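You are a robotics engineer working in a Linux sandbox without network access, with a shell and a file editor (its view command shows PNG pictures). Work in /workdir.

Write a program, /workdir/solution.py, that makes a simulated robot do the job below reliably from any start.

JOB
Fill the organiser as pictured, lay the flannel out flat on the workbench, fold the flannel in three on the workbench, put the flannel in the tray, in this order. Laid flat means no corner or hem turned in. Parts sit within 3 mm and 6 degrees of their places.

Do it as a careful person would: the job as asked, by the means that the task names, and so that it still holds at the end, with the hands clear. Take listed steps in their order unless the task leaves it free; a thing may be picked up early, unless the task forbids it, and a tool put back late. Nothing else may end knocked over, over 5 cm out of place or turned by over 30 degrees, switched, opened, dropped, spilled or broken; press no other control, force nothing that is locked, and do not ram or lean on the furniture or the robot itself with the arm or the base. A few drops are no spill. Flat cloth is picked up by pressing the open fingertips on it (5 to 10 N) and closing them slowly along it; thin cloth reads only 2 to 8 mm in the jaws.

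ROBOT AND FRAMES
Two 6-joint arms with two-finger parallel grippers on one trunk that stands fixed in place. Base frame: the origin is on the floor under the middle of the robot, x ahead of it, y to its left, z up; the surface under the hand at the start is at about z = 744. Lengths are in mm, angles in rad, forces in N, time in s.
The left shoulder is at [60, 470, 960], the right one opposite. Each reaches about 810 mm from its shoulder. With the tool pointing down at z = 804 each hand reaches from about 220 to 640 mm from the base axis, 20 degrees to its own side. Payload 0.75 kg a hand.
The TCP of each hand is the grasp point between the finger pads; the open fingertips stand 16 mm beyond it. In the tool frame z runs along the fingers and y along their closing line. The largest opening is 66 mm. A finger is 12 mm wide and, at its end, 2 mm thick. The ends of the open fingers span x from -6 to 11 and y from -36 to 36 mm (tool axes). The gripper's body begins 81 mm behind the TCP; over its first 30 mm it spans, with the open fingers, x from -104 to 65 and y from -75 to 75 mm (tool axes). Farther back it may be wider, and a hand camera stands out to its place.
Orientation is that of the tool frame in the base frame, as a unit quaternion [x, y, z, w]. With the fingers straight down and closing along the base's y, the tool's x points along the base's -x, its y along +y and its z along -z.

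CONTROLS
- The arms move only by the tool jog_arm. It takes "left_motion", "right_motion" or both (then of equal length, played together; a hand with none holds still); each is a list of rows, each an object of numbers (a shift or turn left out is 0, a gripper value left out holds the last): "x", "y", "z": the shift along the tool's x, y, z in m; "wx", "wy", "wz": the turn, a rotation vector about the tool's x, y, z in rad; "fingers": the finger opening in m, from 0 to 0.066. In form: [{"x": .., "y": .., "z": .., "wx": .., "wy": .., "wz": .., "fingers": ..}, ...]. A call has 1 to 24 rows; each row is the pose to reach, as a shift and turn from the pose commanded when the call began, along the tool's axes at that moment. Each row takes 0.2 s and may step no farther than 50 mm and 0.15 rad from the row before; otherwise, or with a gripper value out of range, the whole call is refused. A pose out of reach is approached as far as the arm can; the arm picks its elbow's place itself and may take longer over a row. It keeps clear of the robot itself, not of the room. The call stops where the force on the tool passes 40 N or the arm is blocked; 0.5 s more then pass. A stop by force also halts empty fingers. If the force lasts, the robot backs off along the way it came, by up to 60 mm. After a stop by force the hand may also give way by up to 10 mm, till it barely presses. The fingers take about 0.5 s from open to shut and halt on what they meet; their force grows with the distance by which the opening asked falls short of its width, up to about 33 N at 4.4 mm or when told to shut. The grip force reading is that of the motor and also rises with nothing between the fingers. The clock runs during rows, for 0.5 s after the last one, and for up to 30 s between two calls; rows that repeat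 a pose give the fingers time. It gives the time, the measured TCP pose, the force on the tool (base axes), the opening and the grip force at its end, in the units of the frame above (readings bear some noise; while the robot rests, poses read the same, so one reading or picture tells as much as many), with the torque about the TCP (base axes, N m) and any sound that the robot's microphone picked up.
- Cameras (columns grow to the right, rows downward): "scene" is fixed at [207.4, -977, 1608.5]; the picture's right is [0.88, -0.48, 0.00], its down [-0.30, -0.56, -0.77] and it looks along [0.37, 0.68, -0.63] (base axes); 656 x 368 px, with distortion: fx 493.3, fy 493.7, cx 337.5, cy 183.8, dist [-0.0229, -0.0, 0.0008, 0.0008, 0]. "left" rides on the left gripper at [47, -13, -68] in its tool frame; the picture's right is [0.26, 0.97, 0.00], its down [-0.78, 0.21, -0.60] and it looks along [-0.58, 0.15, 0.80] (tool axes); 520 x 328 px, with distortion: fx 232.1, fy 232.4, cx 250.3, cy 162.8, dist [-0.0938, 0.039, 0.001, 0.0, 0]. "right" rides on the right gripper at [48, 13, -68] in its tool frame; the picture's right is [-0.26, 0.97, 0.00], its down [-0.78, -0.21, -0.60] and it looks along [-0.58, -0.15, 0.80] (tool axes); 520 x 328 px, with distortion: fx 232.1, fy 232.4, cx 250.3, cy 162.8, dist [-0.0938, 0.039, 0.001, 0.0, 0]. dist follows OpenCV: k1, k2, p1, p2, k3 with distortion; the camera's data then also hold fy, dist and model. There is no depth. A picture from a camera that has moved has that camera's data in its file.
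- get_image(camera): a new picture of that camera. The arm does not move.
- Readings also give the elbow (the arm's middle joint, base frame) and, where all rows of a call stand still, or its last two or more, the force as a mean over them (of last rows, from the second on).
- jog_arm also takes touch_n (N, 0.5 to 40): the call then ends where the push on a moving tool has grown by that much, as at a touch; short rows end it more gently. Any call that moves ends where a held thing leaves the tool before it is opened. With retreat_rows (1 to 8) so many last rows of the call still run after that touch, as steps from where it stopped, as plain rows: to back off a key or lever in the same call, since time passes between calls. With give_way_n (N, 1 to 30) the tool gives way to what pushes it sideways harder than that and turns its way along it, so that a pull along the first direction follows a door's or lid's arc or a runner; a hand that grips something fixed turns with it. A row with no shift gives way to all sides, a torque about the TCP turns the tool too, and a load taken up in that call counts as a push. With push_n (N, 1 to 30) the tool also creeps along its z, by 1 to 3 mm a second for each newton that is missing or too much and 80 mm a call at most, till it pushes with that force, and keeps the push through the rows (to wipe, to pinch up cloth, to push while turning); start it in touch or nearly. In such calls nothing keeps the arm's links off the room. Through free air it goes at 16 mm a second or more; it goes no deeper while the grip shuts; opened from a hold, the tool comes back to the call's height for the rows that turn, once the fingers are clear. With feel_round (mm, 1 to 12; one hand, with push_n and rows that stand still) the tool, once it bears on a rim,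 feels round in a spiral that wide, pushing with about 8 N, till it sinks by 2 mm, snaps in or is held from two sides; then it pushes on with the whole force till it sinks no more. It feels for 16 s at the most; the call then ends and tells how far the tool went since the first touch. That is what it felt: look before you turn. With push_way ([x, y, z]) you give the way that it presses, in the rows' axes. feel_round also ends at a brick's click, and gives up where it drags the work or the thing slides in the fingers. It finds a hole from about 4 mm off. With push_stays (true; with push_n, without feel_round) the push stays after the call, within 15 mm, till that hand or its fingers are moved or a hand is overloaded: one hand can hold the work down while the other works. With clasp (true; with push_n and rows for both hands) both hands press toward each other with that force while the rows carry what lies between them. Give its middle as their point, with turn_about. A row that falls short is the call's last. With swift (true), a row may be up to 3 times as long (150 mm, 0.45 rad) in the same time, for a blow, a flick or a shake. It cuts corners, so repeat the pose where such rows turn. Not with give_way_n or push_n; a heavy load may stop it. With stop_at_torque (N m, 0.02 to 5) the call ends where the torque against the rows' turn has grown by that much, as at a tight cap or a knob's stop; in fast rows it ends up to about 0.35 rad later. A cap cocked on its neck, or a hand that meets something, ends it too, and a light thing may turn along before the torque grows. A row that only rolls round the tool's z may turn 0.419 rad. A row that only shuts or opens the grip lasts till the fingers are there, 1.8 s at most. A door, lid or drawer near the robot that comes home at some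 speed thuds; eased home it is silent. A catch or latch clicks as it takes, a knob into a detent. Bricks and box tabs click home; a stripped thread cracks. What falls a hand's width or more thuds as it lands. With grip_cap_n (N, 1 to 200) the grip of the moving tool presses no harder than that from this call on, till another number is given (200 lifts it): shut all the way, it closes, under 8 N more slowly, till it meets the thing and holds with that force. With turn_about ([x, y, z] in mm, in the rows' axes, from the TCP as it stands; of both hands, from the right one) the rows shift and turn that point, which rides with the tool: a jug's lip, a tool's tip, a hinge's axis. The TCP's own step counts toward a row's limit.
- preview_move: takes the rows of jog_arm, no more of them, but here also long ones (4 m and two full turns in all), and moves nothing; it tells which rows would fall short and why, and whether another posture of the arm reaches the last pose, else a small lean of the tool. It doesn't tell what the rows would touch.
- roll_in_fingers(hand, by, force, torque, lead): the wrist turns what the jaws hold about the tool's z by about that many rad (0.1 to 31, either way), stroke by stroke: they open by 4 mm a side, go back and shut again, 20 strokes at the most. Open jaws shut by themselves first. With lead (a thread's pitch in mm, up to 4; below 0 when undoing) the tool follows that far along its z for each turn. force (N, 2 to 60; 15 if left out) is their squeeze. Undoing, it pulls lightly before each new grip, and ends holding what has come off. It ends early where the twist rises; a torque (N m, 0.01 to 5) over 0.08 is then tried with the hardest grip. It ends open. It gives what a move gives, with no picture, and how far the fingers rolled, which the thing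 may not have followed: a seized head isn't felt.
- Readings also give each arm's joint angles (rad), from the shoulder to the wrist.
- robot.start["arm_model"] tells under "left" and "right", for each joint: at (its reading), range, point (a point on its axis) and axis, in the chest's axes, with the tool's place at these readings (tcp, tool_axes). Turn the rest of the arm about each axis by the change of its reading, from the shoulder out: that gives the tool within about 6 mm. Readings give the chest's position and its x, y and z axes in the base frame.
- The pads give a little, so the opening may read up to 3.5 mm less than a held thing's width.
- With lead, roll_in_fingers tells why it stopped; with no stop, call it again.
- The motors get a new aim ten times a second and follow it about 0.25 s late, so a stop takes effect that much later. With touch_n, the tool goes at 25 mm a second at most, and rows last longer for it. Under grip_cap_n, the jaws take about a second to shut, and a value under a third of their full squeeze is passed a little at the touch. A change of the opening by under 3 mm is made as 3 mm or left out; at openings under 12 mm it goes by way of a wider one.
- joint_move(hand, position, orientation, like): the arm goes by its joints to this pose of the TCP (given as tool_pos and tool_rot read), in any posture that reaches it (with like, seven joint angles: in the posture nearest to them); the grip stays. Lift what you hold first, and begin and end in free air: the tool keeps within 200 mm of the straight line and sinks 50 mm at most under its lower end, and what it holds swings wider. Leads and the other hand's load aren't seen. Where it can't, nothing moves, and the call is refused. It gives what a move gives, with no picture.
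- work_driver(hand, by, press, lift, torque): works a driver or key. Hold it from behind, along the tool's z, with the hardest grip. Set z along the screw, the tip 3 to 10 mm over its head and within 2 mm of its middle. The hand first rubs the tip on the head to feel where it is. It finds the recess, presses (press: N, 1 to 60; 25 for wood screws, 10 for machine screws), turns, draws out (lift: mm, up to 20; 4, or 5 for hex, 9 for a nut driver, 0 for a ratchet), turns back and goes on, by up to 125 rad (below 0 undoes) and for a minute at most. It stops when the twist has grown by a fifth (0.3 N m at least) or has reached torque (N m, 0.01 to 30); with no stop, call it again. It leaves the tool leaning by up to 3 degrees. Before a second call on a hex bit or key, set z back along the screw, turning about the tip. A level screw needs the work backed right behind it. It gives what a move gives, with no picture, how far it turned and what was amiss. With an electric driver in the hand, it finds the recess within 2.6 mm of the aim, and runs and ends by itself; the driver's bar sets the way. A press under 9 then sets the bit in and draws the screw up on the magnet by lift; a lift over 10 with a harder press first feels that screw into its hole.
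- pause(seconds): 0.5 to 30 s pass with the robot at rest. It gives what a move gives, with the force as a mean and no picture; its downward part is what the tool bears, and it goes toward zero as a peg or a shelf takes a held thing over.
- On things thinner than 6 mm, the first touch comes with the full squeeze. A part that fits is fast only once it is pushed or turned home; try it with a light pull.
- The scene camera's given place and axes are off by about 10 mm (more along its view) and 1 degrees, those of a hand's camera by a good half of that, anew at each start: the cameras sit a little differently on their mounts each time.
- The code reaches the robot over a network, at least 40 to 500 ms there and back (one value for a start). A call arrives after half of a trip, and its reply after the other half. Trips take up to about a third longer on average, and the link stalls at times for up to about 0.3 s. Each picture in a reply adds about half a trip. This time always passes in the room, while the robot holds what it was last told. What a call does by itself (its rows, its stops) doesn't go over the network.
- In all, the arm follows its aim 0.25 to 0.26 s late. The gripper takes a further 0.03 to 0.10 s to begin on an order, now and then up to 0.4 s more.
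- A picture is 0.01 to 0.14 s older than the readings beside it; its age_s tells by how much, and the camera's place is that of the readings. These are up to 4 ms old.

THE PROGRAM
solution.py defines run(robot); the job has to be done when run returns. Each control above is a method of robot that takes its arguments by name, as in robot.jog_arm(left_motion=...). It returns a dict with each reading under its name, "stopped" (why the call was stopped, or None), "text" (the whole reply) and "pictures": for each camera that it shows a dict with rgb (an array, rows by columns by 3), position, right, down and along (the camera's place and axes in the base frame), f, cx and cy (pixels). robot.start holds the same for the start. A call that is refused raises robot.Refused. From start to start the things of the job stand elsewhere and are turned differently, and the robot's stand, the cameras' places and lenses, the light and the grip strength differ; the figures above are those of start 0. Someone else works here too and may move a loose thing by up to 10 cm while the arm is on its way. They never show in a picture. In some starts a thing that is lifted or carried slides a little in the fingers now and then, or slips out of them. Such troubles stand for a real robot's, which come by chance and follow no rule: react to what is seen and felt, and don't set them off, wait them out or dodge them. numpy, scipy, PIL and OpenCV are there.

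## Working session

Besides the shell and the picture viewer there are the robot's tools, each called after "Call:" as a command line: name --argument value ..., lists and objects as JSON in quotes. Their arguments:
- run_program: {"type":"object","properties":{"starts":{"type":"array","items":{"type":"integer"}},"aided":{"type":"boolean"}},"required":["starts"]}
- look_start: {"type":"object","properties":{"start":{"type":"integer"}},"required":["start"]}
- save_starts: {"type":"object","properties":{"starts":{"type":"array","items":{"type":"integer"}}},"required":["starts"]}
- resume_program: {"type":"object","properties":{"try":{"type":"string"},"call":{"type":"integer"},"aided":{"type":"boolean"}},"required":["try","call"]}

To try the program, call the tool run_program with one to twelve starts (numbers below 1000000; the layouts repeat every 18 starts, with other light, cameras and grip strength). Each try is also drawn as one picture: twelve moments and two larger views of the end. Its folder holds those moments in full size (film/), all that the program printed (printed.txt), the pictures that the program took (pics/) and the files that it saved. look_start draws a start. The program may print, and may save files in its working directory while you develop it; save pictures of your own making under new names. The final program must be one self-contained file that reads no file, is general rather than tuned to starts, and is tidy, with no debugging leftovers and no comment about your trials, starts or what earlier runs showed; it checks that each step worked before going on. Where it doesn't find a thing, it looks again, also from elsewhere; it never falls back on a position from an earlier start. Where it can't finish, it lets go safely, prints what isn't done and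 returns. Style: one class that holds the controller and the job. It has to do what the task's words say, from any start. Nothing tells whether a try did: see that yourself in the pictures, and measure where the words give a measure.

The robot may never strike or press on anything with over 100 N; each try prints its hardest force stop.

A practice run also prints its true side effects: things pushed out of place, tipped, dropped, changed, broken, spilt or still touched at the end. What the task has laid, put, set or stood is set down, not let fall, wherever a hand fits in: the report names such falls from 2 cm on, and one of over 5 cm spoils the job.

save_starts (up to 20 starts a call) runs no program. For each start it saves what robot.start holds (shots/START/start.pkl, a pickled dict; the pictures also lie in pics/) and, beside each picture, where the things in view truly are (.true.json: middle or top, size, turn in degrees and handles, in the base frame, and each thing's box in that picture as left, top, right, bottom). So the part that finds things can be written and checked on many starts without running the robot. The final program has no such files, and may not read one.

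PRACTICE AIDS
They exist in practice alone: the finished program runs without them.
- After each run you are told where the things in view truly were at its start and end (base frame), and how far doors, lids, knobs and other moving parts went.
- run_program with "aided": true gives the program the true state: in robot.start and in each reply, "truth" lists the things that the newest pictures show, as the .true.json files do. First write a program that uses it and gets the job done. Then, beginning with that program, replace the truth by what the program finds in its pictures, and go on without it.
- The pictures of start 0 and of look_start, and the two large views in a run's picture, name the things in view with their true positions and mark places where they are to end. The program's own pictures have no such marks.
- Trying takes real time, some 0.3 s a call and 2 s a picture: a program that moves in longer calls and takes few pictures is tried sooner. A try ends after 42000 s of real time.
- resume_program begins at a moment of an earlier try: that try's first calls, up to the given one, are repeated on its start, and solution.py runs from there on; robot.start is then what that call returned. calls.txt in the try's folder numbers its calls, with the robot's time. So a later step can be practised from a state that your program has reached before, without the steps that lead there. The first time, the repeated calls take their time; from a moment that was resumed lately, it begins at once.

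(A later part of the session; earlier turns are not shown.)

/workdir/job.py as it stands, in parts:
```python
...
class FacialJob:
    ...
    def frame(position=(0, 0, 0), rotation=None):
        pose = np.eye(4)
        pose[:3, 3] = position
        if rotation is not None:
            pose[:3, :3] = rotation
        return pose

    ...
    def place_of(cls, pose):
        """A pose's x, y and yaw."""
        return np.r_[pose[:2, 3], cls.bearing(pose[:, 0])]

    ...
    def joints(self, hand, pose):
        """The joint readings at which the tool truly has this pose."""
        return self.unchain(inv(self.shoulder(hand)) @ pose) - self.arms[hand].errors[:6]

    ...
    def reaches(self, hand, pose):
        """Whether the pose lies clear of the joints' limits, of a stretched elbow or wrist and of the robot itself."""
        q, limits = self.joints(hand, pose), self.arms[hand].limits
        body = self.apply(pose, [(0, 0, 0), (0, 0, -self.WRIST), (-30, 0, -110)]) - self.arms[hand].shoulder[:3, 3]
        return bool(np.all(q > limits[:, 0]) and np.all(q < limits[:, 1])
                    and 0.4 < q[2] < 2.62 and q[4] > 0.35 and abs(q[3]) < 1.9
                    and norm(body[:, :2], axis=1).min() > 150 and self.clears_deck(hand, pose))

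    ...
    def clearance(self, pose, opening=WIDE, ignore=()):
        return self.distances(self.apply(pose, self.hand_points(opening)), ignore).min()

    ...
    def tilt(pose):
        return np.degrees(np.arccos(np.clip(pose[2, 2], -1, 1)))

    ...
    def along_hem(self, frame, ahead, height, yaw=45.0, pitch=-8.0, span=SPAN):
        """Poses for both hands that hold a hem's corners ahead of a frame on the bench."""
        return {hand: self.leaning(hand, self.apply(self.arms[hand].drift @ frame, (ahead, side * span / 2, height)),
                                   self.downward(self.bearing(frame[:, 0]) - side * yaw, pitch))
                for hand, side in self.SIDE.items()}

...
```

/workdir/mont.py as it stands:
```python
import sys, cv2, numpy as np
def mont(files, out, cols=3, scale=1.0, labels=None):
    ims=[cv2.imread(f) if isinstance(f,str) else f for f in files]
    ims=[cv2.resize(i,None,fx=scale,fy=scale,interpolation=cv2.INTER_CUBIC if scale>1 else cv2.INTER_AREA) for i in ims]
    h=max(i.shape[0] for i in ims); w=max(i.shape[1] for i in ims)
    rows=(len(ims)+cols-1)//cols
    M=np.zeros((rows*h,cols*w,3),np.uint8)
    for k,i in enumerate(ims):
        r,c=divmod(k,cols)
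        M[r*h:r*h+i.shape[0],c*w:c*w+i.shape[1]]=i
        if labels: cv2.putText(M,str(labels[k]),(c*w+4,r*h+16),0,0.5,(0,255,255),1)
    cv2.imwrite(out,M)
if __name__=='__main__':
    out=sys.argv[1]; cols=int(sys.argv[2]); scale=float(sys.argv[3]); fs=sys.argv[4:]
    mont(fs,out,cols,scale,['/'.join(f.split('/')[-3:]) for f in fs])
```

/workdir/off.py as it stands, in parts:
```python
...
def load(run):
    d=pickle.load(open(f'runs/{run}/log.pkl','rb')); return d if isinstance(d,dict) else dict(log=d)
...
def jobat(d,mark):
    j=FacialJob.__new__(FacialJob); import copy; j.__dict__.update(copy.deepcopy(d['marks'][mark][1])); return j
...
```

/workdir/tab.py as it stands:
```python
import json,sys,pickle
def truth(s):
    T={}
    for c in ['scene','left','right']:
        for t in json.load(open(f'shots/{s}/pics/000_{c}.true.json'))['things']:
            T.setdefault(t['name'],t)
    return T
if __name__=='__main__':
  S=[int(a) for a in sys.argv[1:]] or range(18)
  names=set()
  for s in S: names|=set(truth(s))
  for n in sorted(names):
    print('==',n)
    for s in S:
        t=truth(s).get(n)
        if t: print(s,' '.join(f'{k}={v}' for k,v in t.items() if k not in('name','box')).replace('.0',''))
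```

Call:
run_program --starts '[101,109,111,112,115,116,118,120,124]' --aided true

```text
start 101: the program ran to its end; ended at 891 s after 431 calls; force stops 0; side effects: none; picture: runs/049_start101/film.png
truly, at the start (base frame, mm): cleanser bottle middle [388.0, 305.0, 800.0], turned -85.0 degrees; rose toner flask middle [343.0, 482.0, 798.0], turned -44.0 degrees; serum dropper bottle middle [394.0, 402.0, 795.0], turned -63.0 degrees; clay mask pot middle [311.0, 373.0, 779.0], turned -151.0 degrees; mask mixing cup middle [281.0, 266.0, 777.0], turned -49.0 degrees; eye balm pot middle [260.0, 476.0, 777.0], turned -94.0 degrees; flannel middle [482.0, 92.0, 765.0], its own corners [[510.0, 2.0, 751.0], [497.0, 72.0, 751.0], [509.0, 278.0, 759.0], [629.0, 66.0, 752.0]], 41% lying open; workbench top [637.0, 58.0, 748.0], turned -85.0 degrees; cloth tray top [481.0, -221.0, 752.0], turned -114.0 degrees; tray middle [481.0, -221.0, 758.0], turned -114.0 degrees
truly, at the end (base frame, mm): cleanser bottle middle [535.0, 460.0, 810.0], turned -84.0 degrees; rose toner flask middle [541.0, 395.0, 808.0], turned -84.0 degrees; serum dropper bottle middle [547.0, 329.0, 805.0], turned -84.0 degrees; clay mask pot middle [475.0, 455.0, 789.0], turned -86.0 degrees; mask mixing cup middle [481.0, 389.0, 787.0], turned 175.0 degrees; eye balm pot middle [488.0, 323.0, 787.0], turned -84.0 degrees; flannel middle [493.0, -222.0, 761.0], its own corners [[575.0, -323.0, 774.0], [358.0, -206.0, 774.0], [410.0, -123.0, 761.0], [621.0, -236.0, 764.0]], 37% lying open; workbench top [637.0, 58.0, 748.0], turned -85.0 degrees; cloth tray top [481.0, -221.0, 752.0], turned -114.0 degrees; facial organiser middle [510.0, 392.0, 769.0],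 turned -85.0 degrees; facial kit board middle [416.0, 383.0, 752.0], turned -85.0 degrees; facial leaflet middle [786.0, 353.0, 881.0], turned -67.0 degrees; tray middle [481.0, -221.0, 758.0], turned -114.0 degrees

start 109: the program ran to its end; ended at 918 s after 434 calls; force stops 0; side effects: none; picture: runs/049_start109/film.png
truly, at the start (base frame, mm): cleanser bottle middle [362.0, 408.0, 797.0], turned -180.0 degrees; rose toner flask middle [303.0, 448.0, 795.0], turned -6.0 degrees; serum dropper bottle middle [351.0, 550.0, 758.0], turned -175.0 degrees; clay mask pot middle [282.0, 377.0, 776.0], turned -84.0 degrees; mask mixing cup middle [265.0, 289.0, 774.0], turned -88.0 degrees; eye balm pot middle [244.0, 469.0, 774.0], turned 108.0 degrees; flannel middle [467.0, 99.0, 762.0], its own corners [[495.0, 8.0, 748.0], [482.0, 79.0, 748.0], [492.0, 285.0, 756.0], [614.0, 74.0, 749.0]], 41% lying open; workbench top [622.0, 66.0, 745.0], turned -84.0 degrees; cloth tray top [507.0, -285.0, 749.0], turned -109.0 degrees; facial organiser middle [491.0, 399.0, 766.0], turned -84.0 degrees; facial kit board middle [397.0, 389.0, 749.0], turned -84.0 degrees; facial leaflet middle [730.0, 348.0, 878.0], turned -97.0 degrees; tray middle [507.0, -285.0, 755.0], turned -109.0 degrees
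truly, at the end (base frame, mm): cleanser bottle middle [515.0, 468.0, 807.0], turned -82.0 degrees; rose toner flask middle [521.0, 403.0, 805.0], turned 96.0 degrees; serum dropper bottle middle [529.0, 336.0, 802.0], turned -84.0 degrees; clay mask pot middle [455.0, 461.0, 786.0], turned -83.0 degrees; mask mixing cup middle [462.0, 395.0, 784.0], turned 67.0 degrees; eye balm pot middle [469.0, 330.0, 784.0], turned -82.0 degrees; flannel middle [510.0, -290.0, 759.0], its own corners [[640.0, -289.0, 756.0], [423.0, -199.0, 759.0], [376.0, -305.0, 769.0], [596.0, -393.0, 769.0]], 35% lying open; workbench top [622.0, 66.0, 745.0], turned -84.0 degrees; cloth tray top [507.0, -285.0, 749.0], turned -109.0 degrees; facial organiser middle [491.0, 399.0, 766.0], turned -84.0 degrees; facial kit board middle [397.0, 389.0, 749.0], turned -84.0 degrees; facial leaflet middle [730.0, 348.0, 878.0], turned -97.0 degrees; tray middle [507.0, -285.0, 755.0], turned -109.0 degrees

start 111: the program ran to its end; ended at 910 s after 465 calls; force stops 0; side effects: none; picture: runs/049_start111/film.png
truly, at the start (base frame, mm): cleanser bottle middle [292.0, 441.0, 764.0], turned -2.0 degrees; rose toner flask middle [399.0, 307.0, 796.0], turned 92.0 degrees; serum dropper bottle middle [402.0, 256.0, 793.0], turned -91.0 degrees; clay mask pot middle [300.0, 287.0, 777.0], turned 64.0 degrees; mask mixing cup middle [321.0, 180.0, 775.0], turned -91.0 degrees; eye balm pot middle [417.0, 375.0, 775.0], turned 80.0 degrees; flannel middle [469.0, -41.0, 763.0], its own corners [[486.0, -135.0, 749.0], [482.0, -63.0, 748.0], [518.0, 140.0, 757.0], [612.0, -84.0, 750.0]], 41% lying open; workbench top [619.0, -94.0, 746.0], turned -91.0 degrees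; cloth tray top [446.0, -424.0, 750.0], turned -108.0 degrees; facial kit board middle [437.0, 255.0, 750.0], turned -91.0 degrees; facial organiser middle [532.0, 253.0, 767.0], turned -91.0 degrees; tray middle [446.0, -424.0, 756.0], turned -108.0 degrees
truly, at the end (base frame, mm): cleanser bottle middle [565.0, 319.0, 808.0], turned -90.0 degrees; rose toner flask middle [564.0, 253.0, 806.0], turned 89.0 degrees; serum dropper bottle middle [562.0, 187.0, 803.0], turned -93.0 degrees; clay mask pot middle [506.0, 320.0, 787.0], turned -92.0 degrees; mask mixing cup middle [504.0, 254.0, 785.0], turned 61.0 degrees; eye balm pot middle [502.0, 188.0, 785.0], turned -94.0 degrees; flannel middle [444.0, -424.0, 759.0], its own corners [[345.0, -322.0, 764.0], [573.0, -403.0, 770.0], [532.0, -524.0, 758.0], [318.0, -414.0, 762.0]], 36% lying open; workbench top [619.0, -94.0, 746.0], turned -91.0 degrees; cloth tray top [446.0, -424.0, 750.0], turned -108.0 degrees; facial organiser middle [533.0, 254.0, 767.0], turned -91.0 degrees; facial kit board middle [438.0, 256.0, 750.0], turned -91.0 degrees; facial leaflet middle [777.0, 135.0, 878.0], turned -97.0 degrees; tray middle [446.0, -424.0, 756.0], turned -108.0 degrees

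start 112: the program ran to its end; ended at 669 s after 365 calls; force stops 0; side effects: none; picture: runs/049_start112/film.png
truly, at the start (base frame, mm): cleanser bottle middle [408.0, 319.0, 792.0], turned -91.0 degrees; rose toner flask middle [411.0, 468.0, 790.0], turned -91.0 degrees; serum dropper bottle middle [288.0, 482.0, 787.0], turned -61.0 degrees; clay mask pot middle [345.0, 393.0, 771.0], turned 2.0 degrees; mask mixing cup middle [297.0, 298.0, 769.0], turned -156.0 degrees; eye balm pot middle [338.0, 501.0, 769.0], turned -177.0 degrees; flannel middle [476.0, 96.0, 757.0], its own corners [[493.0, 3.0, 743.0], [489.0, 74.0, 743.0], [525.0, 277.0, 751.0], [619.0, 53.0, 744.0]], 41% lying open; workbench top [626.0, 43.0, 740.0], turned -91.0 degrees; cloth tray top [432.0, -193.0, 744.0], turned -103.0 degrees; tray middle [432.0, -193.0, 750.0], turned -103.0 degrees; facial kit board middle [444.0, 393.0, 744.0], turned -91.0 degrees; facial organiser middle [539.0, 390.0, 761.0], turned -91.0 degrees
truly, at the end (base frame, mm): cleanser bottle middle [572.0, 456.0, 802.0], turned -90.0 degrees; rose toner flask middle [570.0, 390.0, 800.0], turned -90.0 degrees; serum dropper bottle middle [569.0, 323.0, 797.0], turned -91.0 degrees; clay mask pot middle [512.0, 457.0, 781.0], turned -92.0 degrees; mask mixing cup middle [510.0, 391.0, 779.0], turned 18.0 degrees; eye balm pot middle [509.0, 325.0, 779.0], turned -90.0 degrees; flannel middle [439.0, -202.0, 754.0], its own corners [[563.0, -160.0, 757.0], [326.0, -142.0, 754.0], [316.0, -247.0, 772.0], [553.0, -267.0, 773.0]], 34% lying open; workbench top [626.0, 43.0, 740.0], turned -91.0 degrees; cloth tray top [432.0, -193.0, 744.0], turned -103.0 degrees; facial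 organiser middle [540.0, 390.0, 761.0], turned -91.0 degrees; facial kit board middle [444.0, 393.0, 744.0], turned -91.0 degrees; facial leaflet middle [760.0, 294.0, 873.0], turned -91.0 degrees; tray middle [432.0, -193.0, 750.0], turned -103.0 degrees

start 115: the program ran to its end; ended at 856 s after 399 calls; force stops 0; side effects: none; picture: runs/049_start115/film.png
truly, at the start (base frame, mm): cleanser bottle middle [398.0, 316.0, 793.0], turned -89.0 degrees; rose toner flask middle [396.0, 466.0, 791.0], turned -89.0 degrees; serum dropper bottle middle [289.0, 447.0, 788.0], turned 126.0 degrees; clay mask pot middle [317.0, 389.0, 772.0], turned -89.0 degrees; mask mixing cup middle [286.0, 311.0, 770.0], turned -119.0 degrees; eye balm pot middle [321.0, 501.0, 770.0], turned 107.0 degrees; flannel middle [475.0, 96.0, 758.0], its own corners [[495.0, 3.0, 744.0], [488.0, 74.0, 744.0], [517.0, 278.0, 752.0], [619.0, 58.0, 745.0]], 41% lying open; workbench top [627.0, 49.0, 741.0], turned -89.0 degrees; cloth tray top [450.0, -217.0, 745.0], turned -94.0 degrees; facial kit board middle [432.0, 391.0, 745.0], turned -89.0 degrees; facial organiser middle [527.0, 392.0, 762.0], turned -89.0 degrees; tray middle [450.0, -217.0, 751.0], turned -94.0 degrees
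truly, at the end (base frame, mm): cleanser bottle middle [557.0, 459.0, 803.0], turned -88.0 degrees; rose toner flask middle [558.0, 393.0, 801.0], turned -87.0 degrees; serum dropper bottle middle [559.0, 327.0, 798.0], turned -87.0 degrees; clay mask pot middle [497.0, 458.0, 782.0], turned -88.0 degrees; mask mixing cup middle [498.0, 391.0, 780.0], turned 41.0 degrees; eye balm pot middle [499.0, 325.0, 780.0], turned -90.0 degrees; flannel middle [456.0, -221.0, 755.0], its own corners [[584.0, -203.0, 750.0], [352.0, -163.0, 755.0], [334.0, -278.0, 763.0], [569.0, -292.0, 761.0]], 36% lying open; workbench top [627.0, 49.0, 741.0], turned -89.0 degrees; cloth tray top [450.0, -217.0, 745.0], turned -94.0 degrees; facial organiser middle [528.0, 392.0, 762.0], turned -89.0 degrees; facial kit board middle [432.0, 391.0, 745.0], turned -89.0 degrees; facial leaflet middle [769.0, 386.0, 873.0], turned -100.0 degrees; tray middle [450.0, -217.0, 751.0], turned -94.0 degrees

start 116: the program ran to its end; ended at 570 s after 332 calls; force stops 0; side effects: none; picture: runs/049_start116/film.png
truly, at the start (base frame, mm): cleanser bottle middle [470.0, 286.0, 797.0], turned -91.0 degrees; rose toner flask middle [450.0, 542.0, 762.0], turned -70.0 degrees; serum dropper bottle middle [471.0, 361.0, 792.0], turned -91.0 degrees; clay mask pot middle [388.0, 404.0, 776.0], turned -174.0 degrees; mask mixing cup middle [392.0, 248.0, 775.0], turned -46.0 degrees; eye balm pot middle [362.0, 468.0, 774.0], turned -178.0 degrees; flannel middle [541.0, 64.0, 763.0], its own corners [[558.0, -30.0, 749.0], [553.0, 42.0, 748.0], [588.0, 245.0, 756.0], [684.0, 22.0, 749.0]], 41% lying open; workbench top [691.0, 12.0, 745.0], turned -91.0 degrees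; cloth tray top [489.0, -199.0, 749.0], turned -96.0 degrees; tray middle [489.0, -199.0, 755.0], turned -96.0 degrees; facial kit board middle [506.0, 360.0, 749.0], turned -91.0 degrees; facial organiser middle [601.0, 359.0, 766.0], turned -91.0 degrees
truly, at the end (base frame, mm): cleanser bottle middle [633.0, 424.0, 807.0], turned -90.0 degrees; rose toner flask middle [632.0, 358.0, 805.0], turned -90.0 degrees; serum dropper bottle middle [631.0, 292.0, 802.0], turned -93.0 degrees; clay mask pot middle [572.0, 425.0, 786.0], turned -89.0 degrees; mask mixing cup middle [572.0, 359.0, 785.0], turned 106.0 degrees; eye balm pot middle [571.0, 293.0, 784.0], turned -90.0 degrees; flannel middle [480.0, 91.0, 748.0], its own corners [[271.0, -16.0, 743.0], [299.0, 229.0, 752.0], [683.0, 194.0, 748.0], [661.0, -45.0, 760.0]], 100% lying open; workbench top [691.0, 12.0, 745.0], turned -91.0 degrees; cloth tray top [489.0, -199.0, 749.0], turned -96.0 degrees; facial organiser middle [601.0, 359.0, 766.0], turned -91.0 degrees; facial kit board middle [506.0, 360.0, 749.0], turned -91.0 degrees; facial leaflet middle [830.0, 239.0, 878.0], turned -95.0 degrees; tray middle [489.0, -199.0, 755.0], turned -96.0 degrees

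start 118: the program ran to its end; ended at 817 s after 436 calls; force stops 0; side effects: none; picture: runs/049_start118/film.png
truly, at the start (base frame, mm): cleanser bottle middle [355.0, 294.0, 784.0], turned -88.0 degrees; rose toner flask middle [332.0, 478.0, 782.0], turned -63.0 degrees; serum dropper bottle middle [352.0, 369.0, 779.0], turned -88.0 degrees; clay mask pot middle [272.0, 366.0, 763.0], turned -88.0 degrees; mask mixing cup middle [276.0, 266.0, 762.0], turned -30.0 degrees; eye balm pot middle [258.0, 480.0, 761.0], turned 13.0 degrees; flannel middle [438.0, 76.0, 750.0], its own corners [[460.0, -16.0, 735.0], [452.0, 55.0, 735.0], [475.0, 260.0, 743.0], [583.0, 42.0, 737.0]], 41% lying open; workbench top [591.0, 33.0, 732.0], turned -88.0 degrees; cloth tray top [465.0, -198.0, 736.0], turned -85.0 degrees; facial kit board middle [387.0, 370.0, 736.0], turned -88.0 degrees; tray middle [465.0, -198.0, 742.0], turned -85.0 degrees; facial organiser middle [482.0, 374.0, 753.0], turned -88.0 degrees
truly, at the end (base frame, mm): cleanser bottle middle [510.0, 441.0, 794.0], turned -86.0 degrees; rose toner flask middle [513.0, 375.0, 792.0], turned 93.0 degrees; serum dropper bottle middle [515.0, 310.0, 789.0], turned -90.0 degrees; clay mask pot middle [451.0, 438.0, 773.0], turned -86.0 degrees; mask mixing cup middle [453.0, 372.0, 772.0], turned 175.0 degrees; eye balm pot middle [456.0, 307.0, 771.0], turned -87.0 degrees; flannel middle [469.0, -197.0, 746.0], its own corners [[585.0, -151.0, 759.0], [354.0, -148.0, 747.0], [346.0, -256.0, 756.0], [584.0, -263.0, 747.0]], 35% lying open; workbench top [591.0, 33.0, 732.0], turned -88.0 degrees; cloth tray top [465.0, -198.0, 736.0], turned -85.0 degrees; facial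 organiser middle [482.0, 374.0, 753.0], turned -88.0 degrees; facial kit board middle [387.0, 370.0, 736.0], turned -88.0 degrees; facial leaflet middle [750.0, 375.0, 865.0], turned -77.0 degrees; tray middle [465.0, -198.0, 742.0], turned -85.0 degrees

start 120: the program ran to its end; ended at 779 s after 359 calls; force stops 0; side effects: none; picture: runs/049_start120/film.png
truly, at the start (base frame, mm): cleanser bottle middle [422.0, 325.0, 799.0], turned -92.0 degrees; rose toner flask middle [457.0, 460.0, 797.0], turned -164.0 degrees; serum dropper bottle middle [425.0, 400.0, 794.0], turned -92.0 degrees; clay mask pot middle [327.0, 408.0, 778.0], turned 43.0 degrees; mask mixing cup middle [342.0, 325.0, 776.0], turned -92.0 degrees; eye balm pot middle [357.0, 514.0, 776.0], turned 179.0 degrees; flannel middle [489.0, 102.0, 764.0], its own corners [[505.0, 8.0, 750.0], [501.0, 80.0, 750.0], [540.0, 282.0, 758.0], [631.0, 57.0, 751.0]], 41% lying open; workbench top [638.0, 48.0, 747.0], turned -92.0 degrees; cloth tray top [453.0, -218.0, 751.0], turned -115.0 degrees; tray middle [453.0, -218.0, 757.0], turned -115.0 degrees; facial kit board middle [460.0, 399.0, 751.0], turned -92.0 degrees; facial organiser middle [555.0, 396.0, 768.0], turned -92.0 degrees
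truly, at the end (base frame, mm): cleanser bottle middle [588.0, 461.0, 809.0], turned -91.0 degrees; rose toner flask middle [586.0, 395.0, 807.0], turned 89.0 degrees; serum dropper bottle middle [584.0, 329.0, 804.0], turned -93.0 degrees; clay mask pot middle [528.0, 463.0, 788.0], turned -91.0 degrees; mask mixing cup middle [525.0, 396.0, 786.0], turned 58.0 degrees; eye balm pot middle [524.0, 330.0, 786.0], turned -91.0 degrees; flannel middle [457.0, -217.0, 761.0], its own corners [[584.0, -237.0, 760.0], [373.0, -118.0, 761.0], [333.0, -199.0, 777.0], [524.0, -322.0, 777.0]], 36% lying open; cloth tray top [453.0, -218.0, 751.0], turned -115.0 degrees; facial organiser middle [555.0, 396.0, 768.0], turned -92.0 degrees; facial kit board middle [460.0, 399.0, 751.0], turned -92.0 degrees; facial leaflet middle [793.0, 324.0, 880.0], turned -94.0 degrees; tray middle [453.0, -218.0, 757.0], turned -115.0 degrees

start 124: the program ran to its end; ended at 834 s after 425 calls; force stops 0; side effects: none; picture: runs/049_start124/film.png
truly, at the start (base frame, mm): cleanser bottle middle [402.0, 290.0, 794.0], turned -90.0 degrees; rose toner flask middle [340.0, 482.0, 792.0], turned -98.0 degrees; serum dropper bottle middle [402.0, 365.0, 789.0], turned -90.0 degrees; clay mask pot middle [339.0, 372.0, 773.0], turned 81.0 degrees; mask mixing cup middle [322.0, 287.0, 772.0], turned -90.0 degrees; eye balm pot middle [281.0, 442.0, 771.0], turned 54.0 degrees; flannel middle [476.0, 69.0, 760.0], its own corners [[495.0, -24.0, 746.0], [489.0, 47.0, 745.0], [520.0, 251.0, 753.0], [619.0, 29.0, 747.0]], 41% lying open; workbench top [627.0, 20.0, 742.0], turned -90.0 degrees; cloth tray top [475.0, -214.0, 746.0], turned -88.0 degrees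; facial kit board middle [437.0, 365.0, 746.0], turned -90.0 degrees; facial organiser middle [532.0, 365.0, 763.0], turned -90.0 degrees; tray middle [475.0, -214.0, 752.0], turned -88.0 degrees; facial leaflet middle [762.0, 257.0, 875.0], turned -102.0 degrees
truly, at the end (base frame, mm): cleanser bottle middle [562.0, 430.0, 804.0], turned -88.0 degrees; rose toner flask middle [563.0, 364.0, 802.0], turned -89.0 degrees; serum dropper bottle middle [564.0, 298.0, 799.0], turned -91.0 degrees; clay mask pot middle [502.0, 430.0, 783.0], turned -90.0 degrees; mask mixing cup middle [503.0, 364.0, 782.0], turned 91.0 degrees; eye balm pot middle [503.0, 298.0, 781.0], turned -91.0 degrees; flannel middle [477.0, -212.0, 756.0], its own corners [[591.0, -160.0, 755.0], [357.0, -173.0, 756.0], [364.0, -280.0, 778.0], [601.0, -273.0, 761.0]], 36% lying open; workbench top [627.0, 20.0, 742.0], turned -90.0 degrees; cloth tray top [475.0, -214.0, 746.0], turned -88.0 degrees; facial organiser middle [532.0, 365.0, 763.0], turned -90.0 degrees; facial kit board middle [437.0, 365.0, 746.0], turned -90.0 degrees; facial leaflet middle [762.0, 257.0, 875.0], turned -102.0 degrees; tray middle [475.0, -214.0, 752.0], turned -88.0 degrees
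```

```bash
cd /workdir && python3 o3.py 049; tail -22 runs/049_start116/out.txt | cut -c1-200;  grep -h "MARK flat" -B5 runs/049*/out.txt | grep " cloth" | cut -c1-200
```

```text
== start101 L11: cle. ton. ser. cla. cup. eye REPOS@194 eye. [242: 226x245 .41 h56]
  lane 491,70,-12 sll [258: 235x246 .46 h51] P3.8/6.8 | [265] short 0 24 [282: 399x246 .99 h13] sll [298: 396x254 1.0 h11] P4.6/4.6 | [306] short 0 24 [327: 401x249 1.0 h19] flat(4 4 3 3 6) sll [343: 397x253 1.0 h19] P3.0/4.2 [368: 271x255 .69 h23] fold1(-122 -124 3 6 5) P3.8/3.8 [393: 143x262 .37 h29] fold2(-132 -129 10 6 4) P16.0 [428: 145x259 .37 h26] tray(4 -1 6 7 7)-5.7,-21.1 | The job is done. | 1/-1 1/-1 1/-1 1/1 1/0 2/-1 x127,-118,-105,134
== start109 L1: cle. ton. ser(t90) REPOS@113 ser. cla. cup L0.43. eye REPOS@228 eye. [277: 228x247 .41 h58]
  lane 476,20,-4 sll [293: 237x246 .46 h54] P3.6/5.9 | [300] short 52 12 [320: 404x249 1.0 h13] sll [336: 404x248 1.0 h13] flat(4 0 -3 0 7) D-11.,-3./0.97 P6.2/3.1 [365: 280x252 .71 h23] fold1(-115 -117 -1 5 7) P3.9/4.8 [394: 141x261 .36 h30] fold2(-131 -131 12 10 9) P8.7 [431: 144x264 .35 h33] tray(4 -4 4 7 7)-15.2,-26.7 | The job is done. | 1/-2 1/-180 1/0 1/-1 1/0 1/-2 x127,-107,-117,119
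== start111 L3: cle(t89) REPOS@53 cle. ton. ser left S0.24 ser. lab-5(3)/-2 TURN cla. cup. eye. [297: 225x244 .41 h58]
  lane 440,-14,-2 slr [314: 235x245 .46 h54] P0.0/4.1 [332: 233x245 .47 h54] P3.7/4.8 | [339] short 0 0 [356: 400x245 .98 h13] P4.4/3.3 | [364] short 0 0 [382: 403x248 1.0 h16] flat(5 3 0 3 8) P3.3/3.3 [405: 273x260 .69 h25] fold1(-124 -120 1 5 8) P4.1/4.1 [428: 145x266 .37 h31] fold2(-130 -128 15 14 7) P9.2 [462: 147x271 .36 h28] tray(-3 3 19 6 17)-15.8,-25.5 | The job is done. | 1/-1 1/-180 1/2 2/1 1/0 1/3 x-128,114,113,-125
== start112 L4: cle. ton. ser. cla. cup. eye. [233: 227x244 .41 h57]
  lane 440,94,-2 sll [251: 237x245 .47 h51] P4.8/5.1 | [258] short 0 24 [275: 402x246 1.0 h13] flat(1 3 -1 0 9) P3.9/3.6 [300: 262x256 .67 h20] fold1(-138 -129 2 7 8) P4.2/6.9 [325: 136x262 .36 h27] fold2(-137 -132 14 9 5) P8.1 [362: 139x268 .34 h37] tray(-1 -7 9 8 8)-7.9,-15.2 | The job is done. | 1/-1 1/-1 1/0 1/1 0/0 0/-1 x120,-115,-101,135
== start115 L7: cle. ton. hole0/0.0. ser. cla. cup. eye left S0.36 eye. [263: 228x246 .41 h56]
  lane 470,51,-8 sll [281: 238x246 .48 h48] P3.5/6.1 | [289] short 0 0 [306: 404x247 .98 h12] flat(0 2 -9 1 7) P4.5/3.5 [331: 277x258 .69 h22] fold1(-122 -113 0 5 8) P3.5/4.2 [356: 144x260 .36 h28] fold2(-130 -127 11 9 5) P9.0 [396: 145x258 .36 h35] tray(2 5 6 4 7)-15.,-33.3 | The job is done. | 1/-1 0/-2 0/-2 1/-1 0/0 1/1 x133,-102,-111,124
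== start116 L8: cle. ton(t89) REPOS@81 ton. ser. lab-5(2)/-4 TURN cla cla. cup. eye. [283: 226x242 .41 h56]
  lane 511,76,-2 sll [301: 232x248 .45 h52] P3.9/6.9 | [308] short 28 24 [328: 406x246 1.0 h15] | Not done: lay the flannel out flat; fold it in three; put it in the tray (the flannel is o | 1/-1 1/-1 1/2 1/-2 1/0 1/-1 x-236,-234,152,155
== start118 L10: cle H(0.65 z-18.9 r-5.). H(0.81 z-0.3 r8.1) hole0/0.0. ton. ser. lab-5(3)/-4 TURN cla. cup. eye REPOS@223 eye. [276: 226x248 .41 h58]
  lane 430,70,0 sll [294: 235x243 .45 h54] P3.6/4.0 | [301] short 0 24 [318: 403x247 1.0 h12] flat(1 1 1 1 7) P5.4/3.2 [343: 274x256 .68 h29] fold1(-120 -128 1 5 6) sll [359: 278x256 .68 h28] sll [375: 276x256 0.7 h26] P3.6/4.7 [402: 138x261 .36 h31] fold2(-131 -136 15 11 13) P7.9 [433: 143x274 .35 h38] tray(5 -5 15 11 15)-5.1,-21.2 | The job is done. | 0/-2 1/179 1/2 2/-2 1/0 2/-1 x124,-106,-124,113
== start120 L12: cle. ton. ser. lab-4(3)/-3 TURN cla. cup. eye. [229: 227x244 .41 h57]
  lane 465,97,-4 sll [245: 234x248 .45 h52] P4.8/7.0 | [252] short 0 24 [269: 401x246 .99 h13] flat(-0 -1 -2 0 9) P4.4/3.1 [294: 272x254 .68 h21] fold1(-123 -122 0 6 8) P5.4/5.8 [323: 144x257 .36 h31] fold2(-132 -131 9 6 6) P8.7 [356: 151x274 .36 h38] tray(9 -5 8 4 6)-7.7,-21. | The job is done. | 1/-1 1/179 1/1 1/-1 1/0 2/-1 x127,-115,-117,108
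== start124 L16: cle. ton. ser. lab-5(3)/-4 TURN cla. cup. eye. [285: 227x245 .41 h58]
  lane 430,54,0 sll [301: 235x245 .46 h51] P3.2/6.5 | [308] short 0 24 [327: 403x249 1.0 h14] sll [343: 394x248 1.0 h14] flat(-1 -1 1 3 9) P5.4/4.0 [366: 282x252 .73 h31] fold1(-108 -110 1 3 7) P5.8/4.7 [389: 139x257 .36 h33] fold2(-132 -132 7 7 6) P13.0 [422: 147x264 .36 h37] tray(5 4 9 7 8)-17.6,-29.6 | The job is done. | 1/-2 1/-1 2/1 1/0 1/0 1/1 x118,-116,-113,124
[287] pressed 11.8
[288] pressed 4.1
[289] lag [-1.4 -2.5]
[301] cloth 4 0.44 [438.  88.   0.] [232. 248.] [[-24, -125, 3], [1, -44, 3], [92, 126, 3], [118, -120, 4]] 0.45 52
[301] MARK spread0
[301] margin 22 True
[301] oblong [-247. -164.   -1.  -72.] 10
[301] hems [-2.8, 2.1]
[303] drift [-0. -0. -0.] 1.0
[304] drift [-0. -1. -0.] 1.0
[306] pressed -0.6 2.9
[307] pressed -0.1 0.1
[308] pinched 3.9 6.9
[308] short 28 24
[328] cloth 4 1.01 [478.4  90.9  -4.6] [406. 246.] [[-196, -125, -2], [-190, 122, 7], [196, 121, 3], [195, -119, 15]] 1.0 15
[328] MARK spread1
[328] margin -30 True
[328] oblong [ 3.  8. -2.  0.] 7
[328] hems [1.6, -2.3]
Not done: lay the flannel out flat; fold it in three; put it in the tray (the flannel is out of reach).
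[332] FINAL 1/-1/0/0 1/-1/0/0 1/2/0/0 1/-2/0/0 1/0/0/0 1/-1/0/0
[332] INTRAY [[-236, 159], [-234, 406], [152, 411], [155, 171]]
[327] cloth 4 1.02 [494.2  76.4 -13.3] [401. 249.] [[194, -115, 19], [194, 123, 9], [-194, 120, 9], [-196, -123, 3]] 1.0 19
[336] cloth 3 1.01 [470.2  10.1  -5.5] [404. 248.] [[-204, -123, 3], [-195, 118, 8], [192, 122, 3], [182, -118, 11]] 1.0 13
[382] cloth 3 1.02 [440.4 -12.8  -2.9] [403. 248.] [[196, -116, 12], [192, 116, 11], [-197, 122, 9], [-193, -121, 3]] 1.0 16
[275] cloth 3 1.0 [443.  91.   0.] [402. 246.] [[-202, -123, 3], [-190, 122, 9], [196, 120, 3], [186, -118, 12]] 1.0 13
[306] cloth 3 0.99 [471.7  40.4  -5.5] [404. 247.] [[-203, -123, 3], [-189, 123, 9], [191, 124, 3], [187, -106, 12]] 0.98 12
[318] cloth 3 1.01 [431.9  60.4   1.9] [403. 247.] [[-201, -125, 3], [-192, 119, 10], [193, 124, 3], [189, -114, 11]] 1.0 12
[269] cloth 3 1.0 [473.4 100.3  -3.7] [401. 246.] [[-200, -123, 3], [-189, 121, 8], [195, 120, 3], [188, -116, 11]] 0.99 13
[343] cloth 3 1.01 [433.  56.   0.] [394. 248.] [[-196, -127, 4], [-192, 121, 9], [192, 122, 3], [193, -114, 13]] 1.0 14
```

```bash
cd /workdir && cat > t36.py <<'EOF'
from off import *
import itertools
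for run in ('049_start116','049_start109','049_start101'):
    d=load(run); j=jobat(d,'spread0'); print(run,j.place_of(j.lane),j.place_of(j.front),{k:np.round(v) for k,v in j.places.items()})
    for a in j.arms.values(): a.drift=np.eye(4)
    for short in (0,12,28,40,52):
        far=j.lane@j.frame((j.LENGTH/2-j.BITE-short,0,0)); P=j.along_hem(far,0,15)
        print(short,*[(h[0],j.reaches(h,p),round(j.clearance(p,40)),round(180-j.tilt(p)),np.round(j.joints(h,p),2).tolist()) for h,p in P.items()])
    print(j.arms['left'].limits.round(2).tolist())
EOF
python3 t36.py; sed -n '/^\[265\]/,/^\[306\]/p' runs/049_start101/out.txt | grep -v "pressed\|drift"; sed -n '/^\[314\]/,/^\[364\]/p' runs/049_start111/out.txt | grep -v "MARK"
```

```text
049_start116 [510.9  75.9  -2. ] [300. 305.   0.] {'organiser': array([599., 360.,  -0.]), 'leaflet': array([830., 240.,  -5.]), 'tray': array([ 486., -200.,   -6.]), 'board': array([505., 361.,  -0.])}
0 ('l', True, 9, 34, [-0.45, 1.12, 0.78, -0.06, 0.65, 0.45]) ('r', False, -27, 76, [0.62, 1.31, 0.85, 3.05, 0.35, 3.12])
12 ('l', True, 9, 32, [-0.46, 1.09, 0.83, -0.06, 0.67, 0.44]) ('r', False, -27, 76, [0.63, 1.27, 0.94, 3.06, 0.4, 3.12])
28 ('l', True, 10, 28, [-0.47, 1.07, 0.85, -0.05, 0.74, 0.41]) ('r', False, 2, 52, [0.65, 1.19, 0.81, 0.05, 0.23, -0.13])
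40 ('l', True, 11, 24, [-0.47, 1.07, 0.82, -0.04, 0.83, 0.39]) ('r', True, 10, 46, [0.66, 1.18, 0.77, 0.01, 0.39, -0.09])
52 ('l', True, 12, 20, [-0.48, 1.08, 0.78, -0.03, 0.93, 0.38]) ('r', True, 11, 40, [0.67, 1.19, 0.69, -0.0, 0.56, -0.06])
[[-2.98, 2.98], [-1.79, 1.19], [0.1, 3.04], [-2.98, 2.98], [-1.76, 2.13], [-2.98, 2.98]]
049_start109 [476.   20.1  -4. ] [217.7 148.2   6. ] {'organiser': array([488., 407.,   7.]), 'leaflet': array([730., 360.,  -7.]), 'tray': array([ 503., -281.,  -18.]), 'board': array([394., 396.,   7.])}
0 ('l', True, -20, 34, [-0.54, 1.13, 0.75, -0.11, 0.66, 0.35]) ('r', True, 11, 34, [0.58, 1.12, 0.79, 0.01, 0.63, -0.15])
12 ('l', True, -12, 32, [-0.55, 1.1, 0.8, -0.11, 0.68, 0.33]) ('r', True, 11, 32, [0.59, 1.1, 0.82, 0.0, 0.66, -0.13])
28 ('l', True, -6, 28, [-0.56, 1.08, 0.81, -0.1, 0.75, 0.31]) ('r', True, 12, 28, [0.6, 1.09, 0.82, -0.0, 0.74, -0.11])
40 ('l', True, -1, 26, [-0.57, 1.06, 0.85, -0.1, 0.77, 0.3]) ('r', True, 12, 26, [0.62, 1.07, 0.85, -0.01, 0.77, -0.1])
52 ('l', True, 3, 22, [-0.58, 1.07, 0.81, -0.09, 0.87, 0.28]) ('r', True, 12, 22, [0.63, 1.08, 0.8, -0.01, 0.87, -0.08])
[[-2.98, 2.98], [-1.79, 1.19], [0.1, 3.04], [-2.98, 2.98], [-1.76, 2.13], [-2.98, 2.98]]
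049_start101 [491.   69.9 -12. ] [210.  364.6   6. ] {'organiser': array([507., 390.,   6.]), 'leaflet': array([787., 347.,  24.]), 'tray': array([ 474., -226.,  -24.]), 'board': array([413., 381.,   6.])}
0 ('l', True, 7, 35, [-0.5, 1.15, 0.72, -0.07, 0.64, 0.61]) ('r', True, 11, 36, [0.59, 1.16, 0.69, 0.07, 0.63, 0.09])
12 ('l', True, 8, 33, [-0.51, 1.11, 0.78, -0.06, 0.65, 0.6]) ('r', True, 12, 34, [0.61, 1.14, 0.72, 0.07, 0.66, 0.11])
28 ('l', True, 9, 29, [-0.51, 1.08, 0.81, -0.05, 0.72, 0.58]) ('r', True, 12, 32, [0.62, 1.11, 0.77, 0.07, 0.68, 0.13])
40 ('l', True, 10, 25, [-0.52, 1.08, 0.79, -0.04, 0.81, 0.56]) ('r', True, 12, 30, [0.64, 1.1, 0.79, 0.06, 0.71, 0.14])
52 ('l', True, 10, 23, [-0.53, 1.05, 0.84, -0.03, 0.82, 0.56]) ('r', True, 12, 28, [0.65, 1.08, 0.8, 0.06, 0.75, 0.16])
[[-2.98, 2.98], [-1.79, 1.19], [0.1, 3.04], [-2.98, 2.98], [-1.76, 2.13], [-2.98, 2.98]]
[265] pinched 3.8 6.8
[265] short 0 24
[282] cloth 3 1.0 [502.9  86.8 -15.5] [399. 246.] [[-196, -125, 3], [-189, 117, 9], [190, 122, 3], [196, -118, 11]] 0.99 13
[282] MARK spread1
[282] margin 0 True
[282] oblong [-4.  1. -1. -0.] 11
[282] hems [2.0, -2.0]
[282] slide left [474.7  38.  747.6] [ -6.5 -22.    0. ] 4
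[288] lag [-6.7 -6.7]
[298] cloth 3 0.99 [504.5  73.  -13.3] [396. 254.] [[-197, -120, 3], [-183, 126, 8], [187, 128, 3], [197, -113, 11]] 1.0 11
[298] MARK spread2
[298] margin 18 True
[298] oblong [-11.  -1.   0.   1.] 11
[298] hems [1.8, -2.0]
[306] pinched 4.6 4.6
[314] cloth 3 0.45 [362.7 -18.5   3.8] [235. 245.] [[-27, -116, 3], [-8, -35, 2], [100, 125, 3], [111, -120, 4]] 0.46 54
[314] margin 18 True
[314] oblong [-230. -163.   -5.  -79.] 8
[314] hems [-3.1, 2.1]
[316] drift [-0.  2. -0.] 0.99
[317] drift [ 1. -0. -0.] 0.99
[319] pressed 5.4 -0.5
[320] pressed -0.0 0.3
[321] pinched 0.0 4.1
[332] cloth 3 0.46 [368.5 -20.2   1.2] [233. 245.] [[-28, -116, 4], [-12, -34, 2], [81, 125, 3], [112, -110, 10]] 0.47 54
[332] margin 24 True
[332] oblong [-236. -161.   -9.  -73.] 17
[332] hems [-3.7, 2.3]
[334] drift [ 1.  1. -0.] 0.99
[335] drift [-0.  2. -0.] 0.99
[337] pressed 0.6 -0.1
[338] pressed -0.1 -0.0
[339] pinched 3.7 4.8
[339] short 0 0
[356] cloth 3 0.98 [454.8 -18.2  -1.5] [400. 245.] [[-205, -122, 3], [-188, 124, 7], [189, 121, 3], [181, -114, 10]] 0.98 13
[356] margin 5 True
[356] oblong [-1.  1. -5.  1.] 13
[356] hems [2.6, -2.2]
[359] drift [-2. -0. -0.] 0.99
[360] drift [-3. -0. -0.] 0.99
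[362] pressed 1.2 1.4
[363] pressed 0.1 0.2
[364] pinched 4.4 3.3
```

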